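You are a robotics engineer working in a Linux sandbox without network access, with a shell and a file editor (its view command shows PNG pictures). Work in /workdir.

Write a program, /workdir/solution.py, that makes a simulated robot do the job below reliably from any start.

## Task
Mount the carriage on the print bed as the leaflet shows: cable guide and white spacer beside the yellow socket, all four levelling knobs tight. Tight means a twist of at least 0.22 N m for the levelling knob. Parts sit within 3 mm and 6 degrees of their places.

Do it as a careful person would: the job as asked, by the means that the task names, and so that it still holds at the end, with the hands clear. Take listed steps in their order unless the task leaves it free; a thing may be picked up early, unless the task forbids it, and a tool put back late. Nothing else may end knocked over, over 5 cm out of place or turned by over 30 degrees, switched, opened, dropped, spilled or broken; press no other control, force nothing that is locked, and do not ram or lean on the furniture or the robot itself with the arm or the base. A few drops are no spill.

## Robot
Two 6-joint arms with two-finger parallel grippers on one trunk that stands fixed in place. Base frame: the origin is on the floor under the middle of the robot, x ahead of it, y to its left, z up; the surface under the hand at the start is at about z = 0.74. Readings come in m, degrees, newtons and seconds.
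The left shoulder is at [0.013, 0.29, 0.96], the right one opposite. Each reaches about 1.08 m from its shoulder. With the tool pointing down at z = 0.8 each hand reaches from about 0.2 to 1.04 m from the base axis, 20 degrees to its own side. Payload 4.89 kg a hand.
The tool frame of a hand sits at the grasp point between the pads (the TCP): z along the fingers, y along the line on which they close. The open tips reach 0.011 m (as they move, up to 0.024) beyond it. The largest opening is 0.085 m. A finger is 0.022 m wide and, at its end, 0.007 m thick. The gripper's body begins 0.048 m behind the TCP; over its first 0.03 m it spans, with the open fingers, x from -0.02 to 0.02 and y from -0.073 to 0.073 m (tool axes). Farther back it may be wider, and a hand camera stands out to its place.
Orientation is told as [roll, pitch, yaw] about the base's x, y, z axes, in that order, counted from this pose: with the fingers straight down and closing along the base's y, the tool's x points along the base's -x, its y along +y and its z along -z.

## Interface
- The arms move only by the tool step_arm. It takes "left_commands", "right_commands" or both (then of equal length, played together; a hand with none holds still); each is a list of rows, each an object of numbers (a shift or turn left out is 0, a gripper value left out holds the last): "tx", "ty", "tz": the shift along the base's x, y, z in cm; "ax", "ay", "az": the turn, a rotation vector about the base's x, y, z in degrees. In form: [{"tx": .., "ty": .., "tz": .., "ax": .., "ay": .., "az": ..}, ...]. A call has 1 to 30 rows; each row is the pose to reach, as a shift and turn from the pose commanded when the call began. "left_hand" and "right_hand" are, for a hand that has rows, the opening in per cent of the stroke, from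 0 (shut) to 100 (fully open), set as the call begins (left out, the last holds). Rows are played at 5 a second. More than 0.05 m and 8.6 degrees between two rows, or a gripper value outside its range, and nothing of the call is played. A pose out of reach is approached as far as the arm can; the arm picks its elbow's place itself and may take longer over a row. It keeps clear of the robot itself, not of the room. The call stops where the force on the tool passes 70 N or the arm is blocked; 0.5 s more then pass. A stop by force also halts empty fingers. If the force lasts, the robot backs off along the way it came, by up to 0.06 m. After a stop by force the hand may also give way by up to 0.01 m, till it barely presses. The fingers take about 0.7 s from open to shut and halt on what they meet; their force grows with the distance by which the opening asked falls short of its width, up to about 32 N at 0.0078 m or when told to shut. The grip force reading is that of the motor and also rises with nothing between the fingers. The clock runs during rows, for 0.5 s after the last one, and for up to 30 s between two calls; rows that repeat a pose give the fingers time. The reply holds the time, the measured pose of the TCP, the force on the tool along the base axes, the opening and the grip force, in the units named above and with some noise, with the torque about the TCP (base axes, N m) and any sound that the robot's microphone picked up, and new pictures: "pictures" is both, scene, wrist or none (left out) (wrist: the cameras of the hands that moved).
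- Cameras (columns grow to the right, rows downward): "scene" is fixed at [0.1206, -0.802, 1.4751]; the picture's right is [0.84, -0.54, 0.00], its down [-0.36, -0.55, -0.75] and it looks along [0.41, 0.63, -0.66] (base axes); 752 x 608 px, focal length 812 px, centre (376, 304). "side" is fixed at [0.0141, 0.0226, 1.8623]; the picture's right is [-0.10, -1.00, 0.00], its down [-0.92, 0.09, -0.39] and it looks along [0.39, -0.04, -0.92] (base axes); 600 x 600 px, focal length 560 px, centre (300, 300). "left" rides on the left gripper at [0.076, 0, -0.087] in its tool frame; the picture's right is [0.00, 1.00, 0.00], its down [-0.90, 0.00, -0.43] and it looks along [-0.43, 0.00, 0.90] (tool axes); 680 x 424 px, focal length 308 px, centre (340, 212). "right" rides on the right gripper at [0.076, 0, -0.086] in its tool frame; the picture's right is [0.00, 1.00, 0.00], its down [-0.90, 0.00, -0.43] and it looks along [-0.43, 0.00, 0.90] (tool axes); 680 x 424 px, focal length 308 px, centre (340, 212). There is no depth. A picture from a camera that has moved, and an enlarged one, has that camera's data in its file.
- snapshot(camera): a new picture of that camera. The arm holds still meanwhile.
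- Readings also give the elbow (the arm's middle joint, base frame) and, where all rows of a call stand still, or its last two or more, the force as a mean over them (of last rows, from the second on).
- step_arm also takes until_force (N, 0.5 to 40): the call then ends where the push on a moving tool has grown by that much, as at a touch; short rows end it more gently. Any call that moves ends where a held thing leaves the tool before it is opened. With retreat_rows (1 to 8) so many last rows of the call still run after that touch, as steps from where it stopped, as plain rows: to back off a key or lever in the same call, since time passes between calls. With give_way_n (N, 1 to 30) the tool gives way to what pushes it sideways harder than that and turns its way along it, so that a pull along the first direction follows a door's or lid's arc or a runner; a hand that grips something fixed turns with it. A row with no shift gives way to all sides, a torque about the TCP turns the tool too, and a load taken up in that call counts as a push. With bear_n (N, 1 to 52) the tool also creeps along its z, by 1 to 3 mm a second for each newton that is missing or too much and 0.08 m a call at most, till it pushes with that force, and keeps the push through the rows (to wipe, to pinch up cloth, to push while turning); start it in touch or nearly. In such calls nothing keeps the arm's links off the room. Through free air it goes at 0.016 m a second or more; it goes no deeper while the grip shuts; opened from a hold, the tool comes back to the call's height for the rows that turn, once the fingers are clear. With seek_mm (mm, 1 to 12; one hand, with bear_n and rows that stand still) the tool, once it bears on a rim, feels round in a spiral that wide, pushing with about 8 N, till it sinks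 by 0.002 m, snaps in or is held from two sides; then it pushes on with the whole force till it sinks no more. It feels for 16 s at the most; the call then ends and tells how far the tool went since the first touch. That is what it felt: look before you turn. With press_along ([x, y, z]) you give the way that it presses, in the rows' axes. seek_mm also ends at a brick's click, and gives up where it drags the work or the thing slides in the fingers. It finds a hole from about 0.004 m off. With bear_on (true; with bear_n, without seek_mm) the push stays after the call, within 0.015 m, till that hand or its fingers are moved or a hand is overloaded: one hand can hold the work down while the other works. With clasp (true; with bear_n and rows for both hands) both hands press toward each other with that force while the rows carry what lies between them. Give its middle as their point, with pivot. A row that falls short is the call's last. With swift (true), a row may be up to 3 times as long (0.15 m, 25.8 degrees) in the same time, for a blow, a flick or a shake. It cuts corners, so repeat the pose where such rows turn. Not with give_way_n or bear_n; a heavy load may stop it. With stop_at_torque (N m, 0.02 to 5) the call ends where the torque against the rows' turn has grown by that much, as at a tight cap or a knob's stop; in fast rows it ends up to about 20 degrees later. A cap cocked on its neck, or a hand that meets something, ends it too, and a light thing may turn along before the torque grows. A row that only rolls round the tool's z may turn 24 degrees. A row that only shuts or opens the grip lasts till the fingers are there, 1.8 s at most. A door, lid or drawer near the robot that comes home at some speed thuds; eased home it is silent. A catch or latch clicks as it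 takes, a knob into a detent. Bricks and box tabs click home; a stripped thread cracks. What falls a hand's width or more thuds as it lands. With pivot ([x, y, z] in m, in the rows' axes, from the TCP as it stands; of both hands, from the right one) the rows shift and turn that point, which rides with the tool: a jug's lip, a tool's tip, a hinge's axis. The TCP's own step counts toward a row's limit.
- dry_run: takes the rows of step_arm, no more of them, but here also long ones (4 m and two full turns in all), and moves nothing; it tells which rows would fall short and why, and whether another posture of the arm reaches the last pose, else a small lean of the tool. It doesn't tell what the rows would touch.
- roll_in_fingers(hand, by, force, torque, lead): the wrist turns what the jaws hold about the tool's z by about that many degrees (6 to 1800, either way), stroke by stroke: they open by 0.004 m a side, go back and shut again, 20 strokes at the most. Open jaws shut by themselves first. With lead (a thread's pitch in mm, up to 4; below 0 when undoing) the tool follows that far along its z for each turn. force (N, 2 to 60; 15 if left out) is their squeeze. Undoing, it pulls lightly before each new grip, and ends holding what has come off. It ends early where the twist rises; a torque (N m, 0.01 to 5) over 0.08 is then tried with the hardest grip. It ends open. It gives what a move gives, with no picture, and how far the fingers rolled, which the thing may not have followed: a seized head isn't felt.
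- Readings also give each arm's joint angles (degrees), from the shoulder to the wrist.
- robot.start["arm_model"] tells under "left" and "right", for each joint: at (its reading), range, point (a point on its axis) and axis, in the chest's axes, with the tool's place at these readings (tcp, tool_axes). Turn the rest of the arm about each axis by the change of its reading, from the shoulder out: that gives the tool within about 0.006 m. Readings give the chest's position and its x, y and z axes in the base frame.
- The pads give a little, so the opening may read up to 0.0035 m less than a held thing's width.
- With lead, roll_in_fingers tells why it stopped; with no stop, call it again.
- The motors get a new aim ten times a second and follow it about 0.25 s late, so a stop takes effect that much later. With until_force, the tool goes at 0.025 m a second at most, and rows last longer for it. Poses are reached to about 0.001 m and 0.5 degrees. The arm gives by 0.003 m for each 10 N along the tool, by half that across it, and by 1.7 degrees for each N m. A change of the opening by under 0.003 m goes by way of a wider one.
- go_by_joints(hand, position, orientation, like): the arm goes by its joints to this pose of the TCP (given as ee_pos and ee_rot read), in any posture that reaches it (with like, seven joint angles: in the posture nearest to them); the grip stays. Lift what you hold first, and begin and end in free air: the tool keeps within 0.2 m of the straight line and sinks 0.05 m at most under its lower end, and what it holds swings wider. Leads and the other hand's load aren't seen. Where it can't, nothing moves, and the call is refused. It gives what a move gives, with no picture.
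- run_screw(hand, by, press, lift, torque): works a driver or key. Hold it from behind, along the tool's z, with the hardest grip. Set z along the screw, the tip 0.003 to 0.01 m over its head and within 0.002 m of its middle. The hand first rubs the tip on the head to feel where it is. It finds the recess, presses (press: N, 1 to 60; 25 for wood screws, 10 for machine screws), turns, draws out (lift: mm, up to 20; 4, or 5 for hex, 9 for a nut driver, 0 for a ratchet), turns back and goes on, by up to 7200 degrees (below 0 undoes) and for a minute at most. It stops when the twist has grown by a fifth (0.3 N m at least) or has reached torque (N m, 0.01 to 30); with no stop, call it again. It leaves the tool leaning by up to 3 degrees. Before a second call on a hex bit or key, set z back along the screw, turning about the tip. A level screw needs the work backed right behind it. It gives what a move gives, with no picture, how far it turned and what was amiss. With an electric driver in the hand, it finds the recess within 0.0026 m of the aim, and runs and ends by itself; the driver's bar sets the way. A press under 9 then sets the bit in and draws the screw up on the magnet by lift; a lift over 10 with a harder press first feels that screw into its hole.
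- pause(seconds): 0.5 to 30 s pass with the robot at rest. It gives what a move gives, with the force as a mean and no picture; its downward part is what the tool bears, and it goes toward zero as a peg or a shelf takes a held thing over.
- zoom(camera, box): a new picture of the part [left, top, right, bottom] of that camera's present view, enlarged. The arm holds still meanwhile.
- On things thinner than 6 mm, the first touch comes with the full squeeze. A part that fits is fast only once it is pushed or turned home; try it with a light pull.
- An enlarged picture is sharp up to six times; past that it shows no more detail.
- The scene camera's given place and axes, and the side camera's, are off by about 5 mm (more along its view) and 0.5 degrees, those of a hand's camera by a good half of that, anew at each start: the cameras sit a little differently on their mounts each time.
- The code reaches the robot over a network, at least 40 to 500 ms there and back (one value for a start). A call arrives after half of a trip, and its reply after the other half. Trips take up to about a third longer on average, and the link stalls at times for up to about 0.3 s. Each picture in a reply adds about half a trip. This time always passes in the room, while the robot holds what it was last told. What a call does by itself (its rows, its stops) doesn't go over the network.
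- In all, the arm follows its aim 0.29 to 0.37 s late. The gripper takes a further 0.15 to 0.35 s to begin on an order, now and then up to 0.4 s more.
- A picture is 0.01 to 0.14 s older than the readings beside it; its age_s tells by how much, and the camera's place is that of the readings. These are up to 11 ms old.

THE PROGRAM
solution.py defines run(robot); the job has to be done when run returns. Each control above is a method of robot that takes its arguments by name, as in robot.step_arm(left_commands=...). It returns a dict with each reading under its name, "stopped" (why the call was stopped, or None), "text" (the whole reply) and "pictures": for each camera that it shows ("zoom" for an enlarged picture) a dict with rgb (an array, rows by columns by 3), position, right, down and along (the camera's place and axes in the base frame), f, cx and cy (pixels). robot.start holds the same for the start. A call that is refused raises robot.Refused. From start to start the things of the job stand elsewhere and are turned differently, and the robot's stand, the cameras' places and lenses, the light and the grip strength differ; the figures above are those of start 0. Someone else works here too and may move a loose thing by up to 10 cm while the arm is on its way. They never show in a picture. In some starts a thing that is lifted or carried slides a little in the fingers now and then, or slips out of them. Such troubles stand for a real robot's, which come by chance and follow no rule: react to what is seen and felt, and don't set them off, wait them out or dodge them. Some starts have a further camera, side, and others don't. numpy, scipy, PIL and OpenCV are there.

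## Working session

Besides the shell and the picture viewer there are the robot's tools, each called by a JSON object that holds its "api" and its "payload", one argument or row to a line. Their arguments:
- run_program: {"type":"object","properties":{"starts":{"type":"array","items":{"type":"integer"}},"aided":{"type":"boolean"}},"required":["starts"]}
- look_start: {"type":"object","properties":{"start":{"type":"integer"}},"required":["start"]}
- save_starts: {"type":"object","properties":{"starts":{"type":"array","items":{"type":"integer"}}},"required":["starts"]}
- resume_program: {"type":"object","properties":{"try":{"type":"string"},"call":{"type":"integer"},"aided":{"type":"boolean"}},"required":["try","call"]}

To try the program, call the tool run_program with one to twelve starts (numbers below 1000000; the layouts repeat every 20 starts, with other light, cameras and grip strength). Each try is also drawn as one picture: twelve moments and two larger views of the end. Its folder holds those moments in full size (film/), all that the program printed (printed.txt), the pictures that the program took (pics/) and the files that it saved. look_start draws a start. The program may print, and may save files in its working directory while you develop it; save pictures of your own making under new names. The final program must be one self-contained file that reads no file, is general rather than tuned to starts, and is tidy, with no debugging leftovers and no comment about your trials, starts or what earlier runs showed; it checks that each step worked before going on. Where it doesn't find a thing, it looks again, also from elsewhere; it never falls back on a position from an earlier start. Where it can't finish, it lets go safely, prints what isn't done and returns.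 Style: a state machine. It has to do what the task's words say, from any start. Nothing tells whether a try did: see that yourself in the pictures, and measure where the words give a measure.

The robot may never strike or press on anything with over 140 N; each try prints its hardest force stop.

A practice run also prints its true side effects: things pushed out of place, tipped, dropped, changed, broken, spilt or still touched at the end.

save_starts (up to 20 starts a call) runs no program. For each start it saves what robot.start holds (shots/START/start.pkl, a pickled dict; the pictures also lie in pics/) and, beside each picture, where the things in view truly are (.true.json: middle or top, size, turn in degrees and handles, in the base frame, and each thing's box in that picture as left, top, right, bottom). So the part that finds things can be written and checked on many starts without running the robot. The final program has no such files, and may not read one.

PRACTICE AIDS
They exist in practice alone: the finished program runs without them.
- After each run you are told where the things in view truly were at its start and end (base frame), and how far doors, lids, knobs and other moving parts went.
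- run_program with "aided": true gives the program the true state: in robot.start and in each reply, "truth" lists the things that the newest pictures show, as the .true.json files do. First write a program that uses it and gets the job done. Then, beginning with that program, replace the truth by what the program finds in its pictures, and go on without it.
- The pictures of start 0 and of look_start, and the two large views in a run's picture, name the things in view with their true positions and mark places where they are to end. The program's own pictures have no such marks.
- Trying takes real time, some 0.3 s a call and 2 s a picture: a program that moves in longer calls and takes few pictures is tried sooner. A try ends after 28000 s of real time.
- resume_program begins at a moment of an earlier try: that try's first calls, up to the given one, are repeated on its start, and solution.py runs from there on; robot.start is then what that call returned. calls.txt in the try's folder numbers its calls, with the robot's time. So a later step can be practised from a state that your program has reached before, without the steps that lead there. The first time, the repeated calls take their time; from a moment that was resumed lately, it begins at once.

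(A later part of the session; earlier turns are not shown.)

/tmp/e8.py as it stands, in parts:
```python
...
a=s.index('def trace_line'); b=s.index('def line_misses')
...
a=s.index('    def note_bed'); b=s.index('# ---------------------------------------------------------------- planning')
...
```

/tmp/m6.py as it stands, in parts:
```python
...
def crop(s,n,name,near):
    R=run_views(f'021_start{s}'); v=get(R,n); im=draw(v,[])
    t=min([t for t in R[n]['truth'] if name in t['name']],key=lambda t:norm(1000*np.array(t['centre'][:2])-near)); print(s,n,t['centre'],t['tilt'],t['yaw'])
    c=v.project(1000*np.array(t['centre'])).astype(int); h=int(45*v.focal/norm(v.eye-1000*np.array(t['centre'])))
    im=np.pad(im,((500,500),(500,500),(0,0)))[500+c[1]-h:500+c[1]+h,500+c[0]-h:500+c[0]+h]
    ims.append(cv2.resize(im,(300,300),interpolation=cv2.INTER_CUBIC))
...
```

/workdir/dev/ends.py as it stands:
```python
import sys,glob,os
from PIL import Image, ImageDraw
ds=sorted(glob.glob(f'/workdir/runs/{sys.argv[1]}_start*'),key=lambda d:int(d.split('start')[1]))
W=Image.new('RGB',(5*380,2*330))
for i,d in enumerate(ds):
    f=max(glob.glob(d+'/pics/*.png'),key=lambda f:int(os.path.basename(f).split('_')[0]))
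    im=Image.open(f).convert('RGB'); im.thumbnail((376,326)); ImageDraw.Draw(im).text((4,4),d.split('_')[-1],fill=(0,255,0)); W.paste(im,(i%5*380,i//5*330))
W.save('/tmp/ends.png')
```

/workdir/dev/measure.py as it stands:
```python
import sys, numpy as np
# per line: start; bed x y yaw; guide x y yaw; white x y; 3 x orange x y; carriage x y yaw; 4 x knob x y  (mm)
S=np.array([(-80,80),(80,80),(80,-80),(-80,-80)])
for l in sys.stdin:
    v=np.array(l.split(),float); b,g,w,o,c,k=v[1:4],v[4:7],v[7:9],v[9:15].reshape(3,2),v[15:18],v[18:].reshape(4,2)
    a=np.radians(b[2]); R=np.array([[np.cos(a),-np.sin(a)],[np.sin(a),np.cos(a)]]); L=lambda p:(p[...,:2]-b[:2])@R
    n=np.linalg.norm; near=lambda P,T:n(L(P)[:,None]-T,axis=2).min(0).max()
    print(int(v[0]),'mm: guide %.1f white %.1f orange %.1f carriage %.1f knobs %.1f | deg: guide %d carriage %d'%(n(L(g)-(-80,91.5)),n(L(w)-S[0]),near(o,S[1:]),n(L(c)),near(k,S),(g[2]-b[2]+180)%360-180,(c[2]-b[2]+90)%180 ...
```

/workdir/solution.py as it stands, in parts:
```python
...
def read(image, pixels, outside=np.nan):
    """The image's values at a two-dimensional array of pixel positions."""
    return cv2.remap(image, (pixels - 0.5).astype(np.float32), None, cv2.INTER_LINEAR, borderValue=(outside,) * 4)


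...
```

```bash
cd /workdir; md5sum solution.py runs/029_start1200/solution.py runs/030_start20019/solution.py; python dev/measure.py <<'E'
11201 410 49 14 311 118 14 313 107 506 -10 468 145 351 -49 409 48 -166 313 107 351 -48 507 -10 468 146
12402 633 72 -96 733 141 -97 721 143 704 -15 562 160 545 1 633 72 -96 545 1 562 160 721 143 705 -16
13607 394 79 -2 317 174 -3 317 162 477 156 472 -5 311 1 394 78 178 317 161 477 156 472 -4 312 1
14810 391 64 91 301 -19 91 312 -19 309 142 472 -14 468 145 392 63 -89 313 -18 473 -15 469 145 309 142
15012 602 71 -86 688 157 -86 676 156 687 -3 528 -15 517 146 603 71 -86 527 -15 517 145 677 156 687 -4
16215 378 94 80 275 31 80 286 29 313 186 443 2 470 160 379 95 -100 286 29 313 187 471 160 443 2
17416 645 91 -88 735 173 -88 723 174 728 14 562 168 568 8 645 91 -89 568 8 563 168 723 173 728 13
18617 438 57 16 336 121 17 339 111 492 156 383 -43 537 2 437 55 -164 537 3 384 -43 339 111 492 156
19818 367 4 -106 477 55 -106 466 59 421 -96 312 103 268 -51 367 5 -106 267 -50 312 103 466 59 421 -95
20019 361 27 -92 457 102 -93 444 103 438 -56 284 110 278 -50 361 27 -93 278 -50 285 110 445 103 438 -57
E
cat runs/0{29,30}_start*/printed.txt | sort | uniq -c; python dev/ends.py 030; python - <<'E'
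import glob
from PIL import Image, ImageDraw
E=Image.open('/tmp/ends.png'); W=Image.new('RGB',(1900,900)); W.paste(E.crop((0,0,1900,240)),(0,0)); W.paste(E.crop((0,330,1900,570)),(0,240)); i=0
for d in sorted(glob.glob('/workdir/runs/029_start*')+glob.glob('/workdir/runs/030_start*')):
    if 'not where' not in open(d+'/printed.txt').read(): continue
    C=[l.split() for l in open(d+'/calls.txt') if l.split() and l.split()[0].isdigit()]
    n=next(int(b[0]) for a,b in zip(C,C[1:]) if a[3]==b[3]=='zoom')
    prev=[int(c[0]) for c in C if c[3]=='snapshot' and int(c[0])<n][-1]
    for row,k in enumerate((prev,n)):
        im=Image.open(glob.glob(d+'/pics/%03d_*.png'%k)[0]).convert('RGB')
        if not row: im=im.crop((190,60,490,330))
        im.thumbnail((208,200)); ImageDraw.Draw(im).text((4,4),d.split('_')[-1],fill=(0,255,0)); W.paste(im,(i*211,510+row*200))
    i+=1
W.save('/tmp/ends2.png')
E
```

```text
43c687a056a15b74cbc6fecfa6e13e44  solution.py
43c687a056a15b74cbc6fecfa6e13e44  runs/029_start1200/solution.py
43c687a056a15b74cbc6fecfa6e13e44  runs/030_start20019/solution.py
11201 mm: guide 0.9 white 0.3 orange 1.3 carriage 1.4 knobs 0.7 | deg: guide 0 carriage 0
12402 mm: guide 1.2 white 0.2 orange 0.9 carriage 0.0 knobs 0.8 | deg: guide -1 carriage 0
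13607 mm: guide 0.8 white 0.3 orange 1.5 carriage 1.0 knobs 1.1 | deg: guide -1 carriage 0
14810 mm: guide 1.4 white 1.7 orange 1.6 carriage 1.4 knobs 0.9 | deg: guide 0 carriage 0
15012 mm: guide 0.4 white 0.4 orange 0.9 carriage 1.0 knobs 1.0 | deg: guide 0 carriage 0
16215 mm: guide 1.0 white 0.7 orange 1.3 carriage 1.4 knobs 1.2 | deg: guide 0 carriage 0
17416 mm: guide 1.8 white 0.9 orange 0.3 carriage 0.0 knobs 1.1 | deg: guide 0 carriage -1
18617 mm: guide 1.9 white 0.9 orange 1.1 carriage 2.2 knobs 1.3 | deg: guide 1 carriage 0
19818 mm: guide 0.7 white 0.2 orange 1.3 carriage 1.0 knobs 1.3 | deg: guide 0 carriage 0
20019 mm: guide 2.5 white 1.2 orange 0.3 carriage 0.0 knobs 1.7 | deg: guide -1 carriage -1
     20 The carriage is mounted and all four knobs are tight.
      4 Trouble in LOOK_CLOSER: the cable guide is not where it was
      1 Trouble in LOOK_CLOSER: the levelling knob is not where it was
      1 Trouble in LOOK_CLOSER: the orange spacer is not where it was
      3 Trouble in LOOK_CLOSER: the white spacer is not where it wasTraceback (most recent call last):
  File "<stdin>", line 10, in <module>
IndexError: list index out of range
```

View /tmp/ends2.png

```text
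The path /tmp/ends2.png does not exist. Please provide a valid path.
```

```bash
cd /workdir; ls runs/029_start10014/pics/*.png | xargs -n1 basename | sed -n '15,30p' | tr '\n' ' '; ls runs/029_start10014/pics/*.png | wc -l; python - <<'E'
import glob,os
from PIL import Image, ImageDraw
E=Image.open('/tmp/ends.png'); W=Image.new('RGB',(1900,900)); W.paste(E.crop((0,0,1900,240)),(0,0)); W.paste(E.crop((0,330,1900,570)),(0,240)); i=0
for d in sorted(glob.glob('/workdir/runs/029_start*')+glob.glob('/workdir/runs/030_start*')):
    if 'not where' not in open(d+'/printed.txt').read(): continue
    C=[l.split() for l in open(d+'/calls.txt') if l.split() and l.split()[0].isdigit()]
    P=[c for c in C if c[3] in ('zoom','snapshot')]
    F=[f for f in sorted(glob.glob(d+'/pics/*.png'),key=lambda f:int(os.path.basename(f).split('_')[0])) if not os.path.basename(f).startswith('000')]
    j=next(j for j in range(1,len(P)) if P[j][3]==P[j-1][3]=='zoom' and int(P[j][0])==int(P[j-1][0])+1)
    print(d.split('/')[-1],len(P),len(F),j)
    if len(P)!=len(F): continue
    for row,k in enumerate((j-2,j)):
        im=Image.open(F[k]).convert('RGB')
        if not row: im=im.crop((190,60,490,330))
        im.thumbnail((208,200)); ImageDraw.Draw(im).text((4,4),d.split('_')[-1],fill=(0,255,0)); W.paste(im,(i*211,510+row*200))
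    i+=1
W.save('/tmp/ends2.png')
E
```

```text
047_right.png 050_right.png 055_right.png 061_zoom.png 070_right.png 071_zoom.png 082_right.png 083_zoom.png 088_right.png 093_zoom.png 094_zoom.png 099_right.png 103_right.png 106_zoom.png 107_zoom.png 111_right.png 108
029_start10014 104 104 20
029_start2403 106 106 14
029_start3604 106 106 14
029_start5006 106 106 15
029_start7409 105 105 32
030_start12402 104 104 69
030_start15012 107 107 15
030_start19818 105 105 20
030_start20019 104 104 20
```

View /tmp/ends2.png

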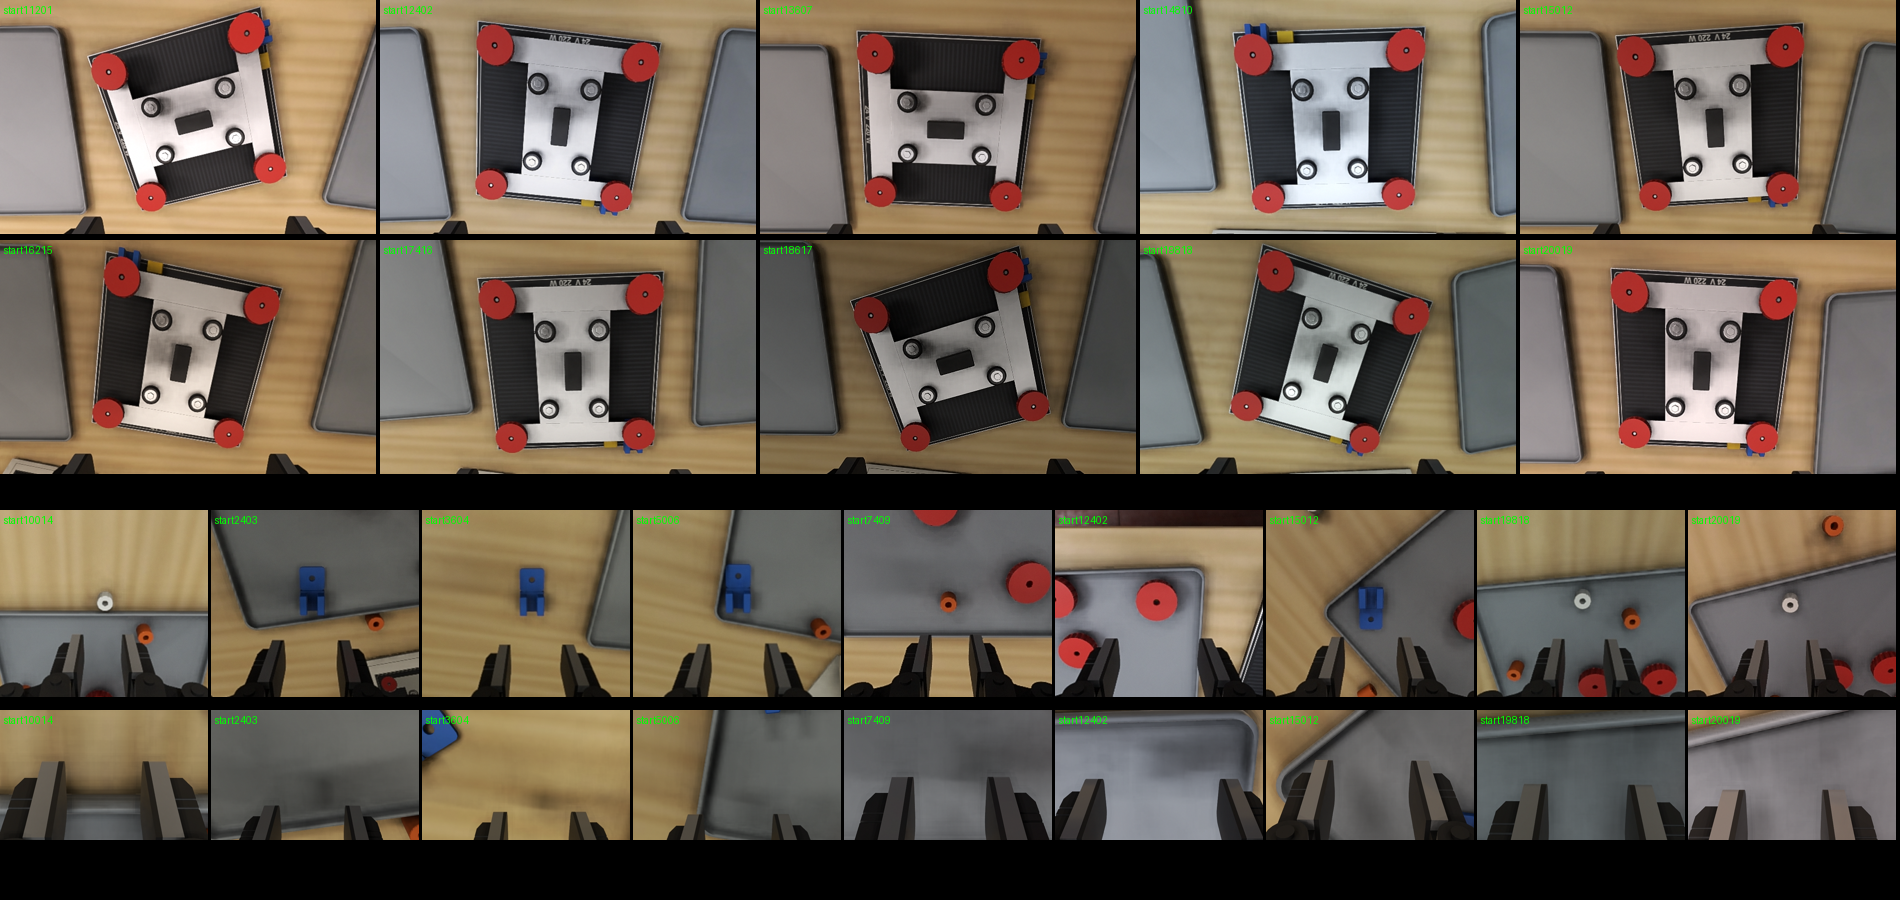

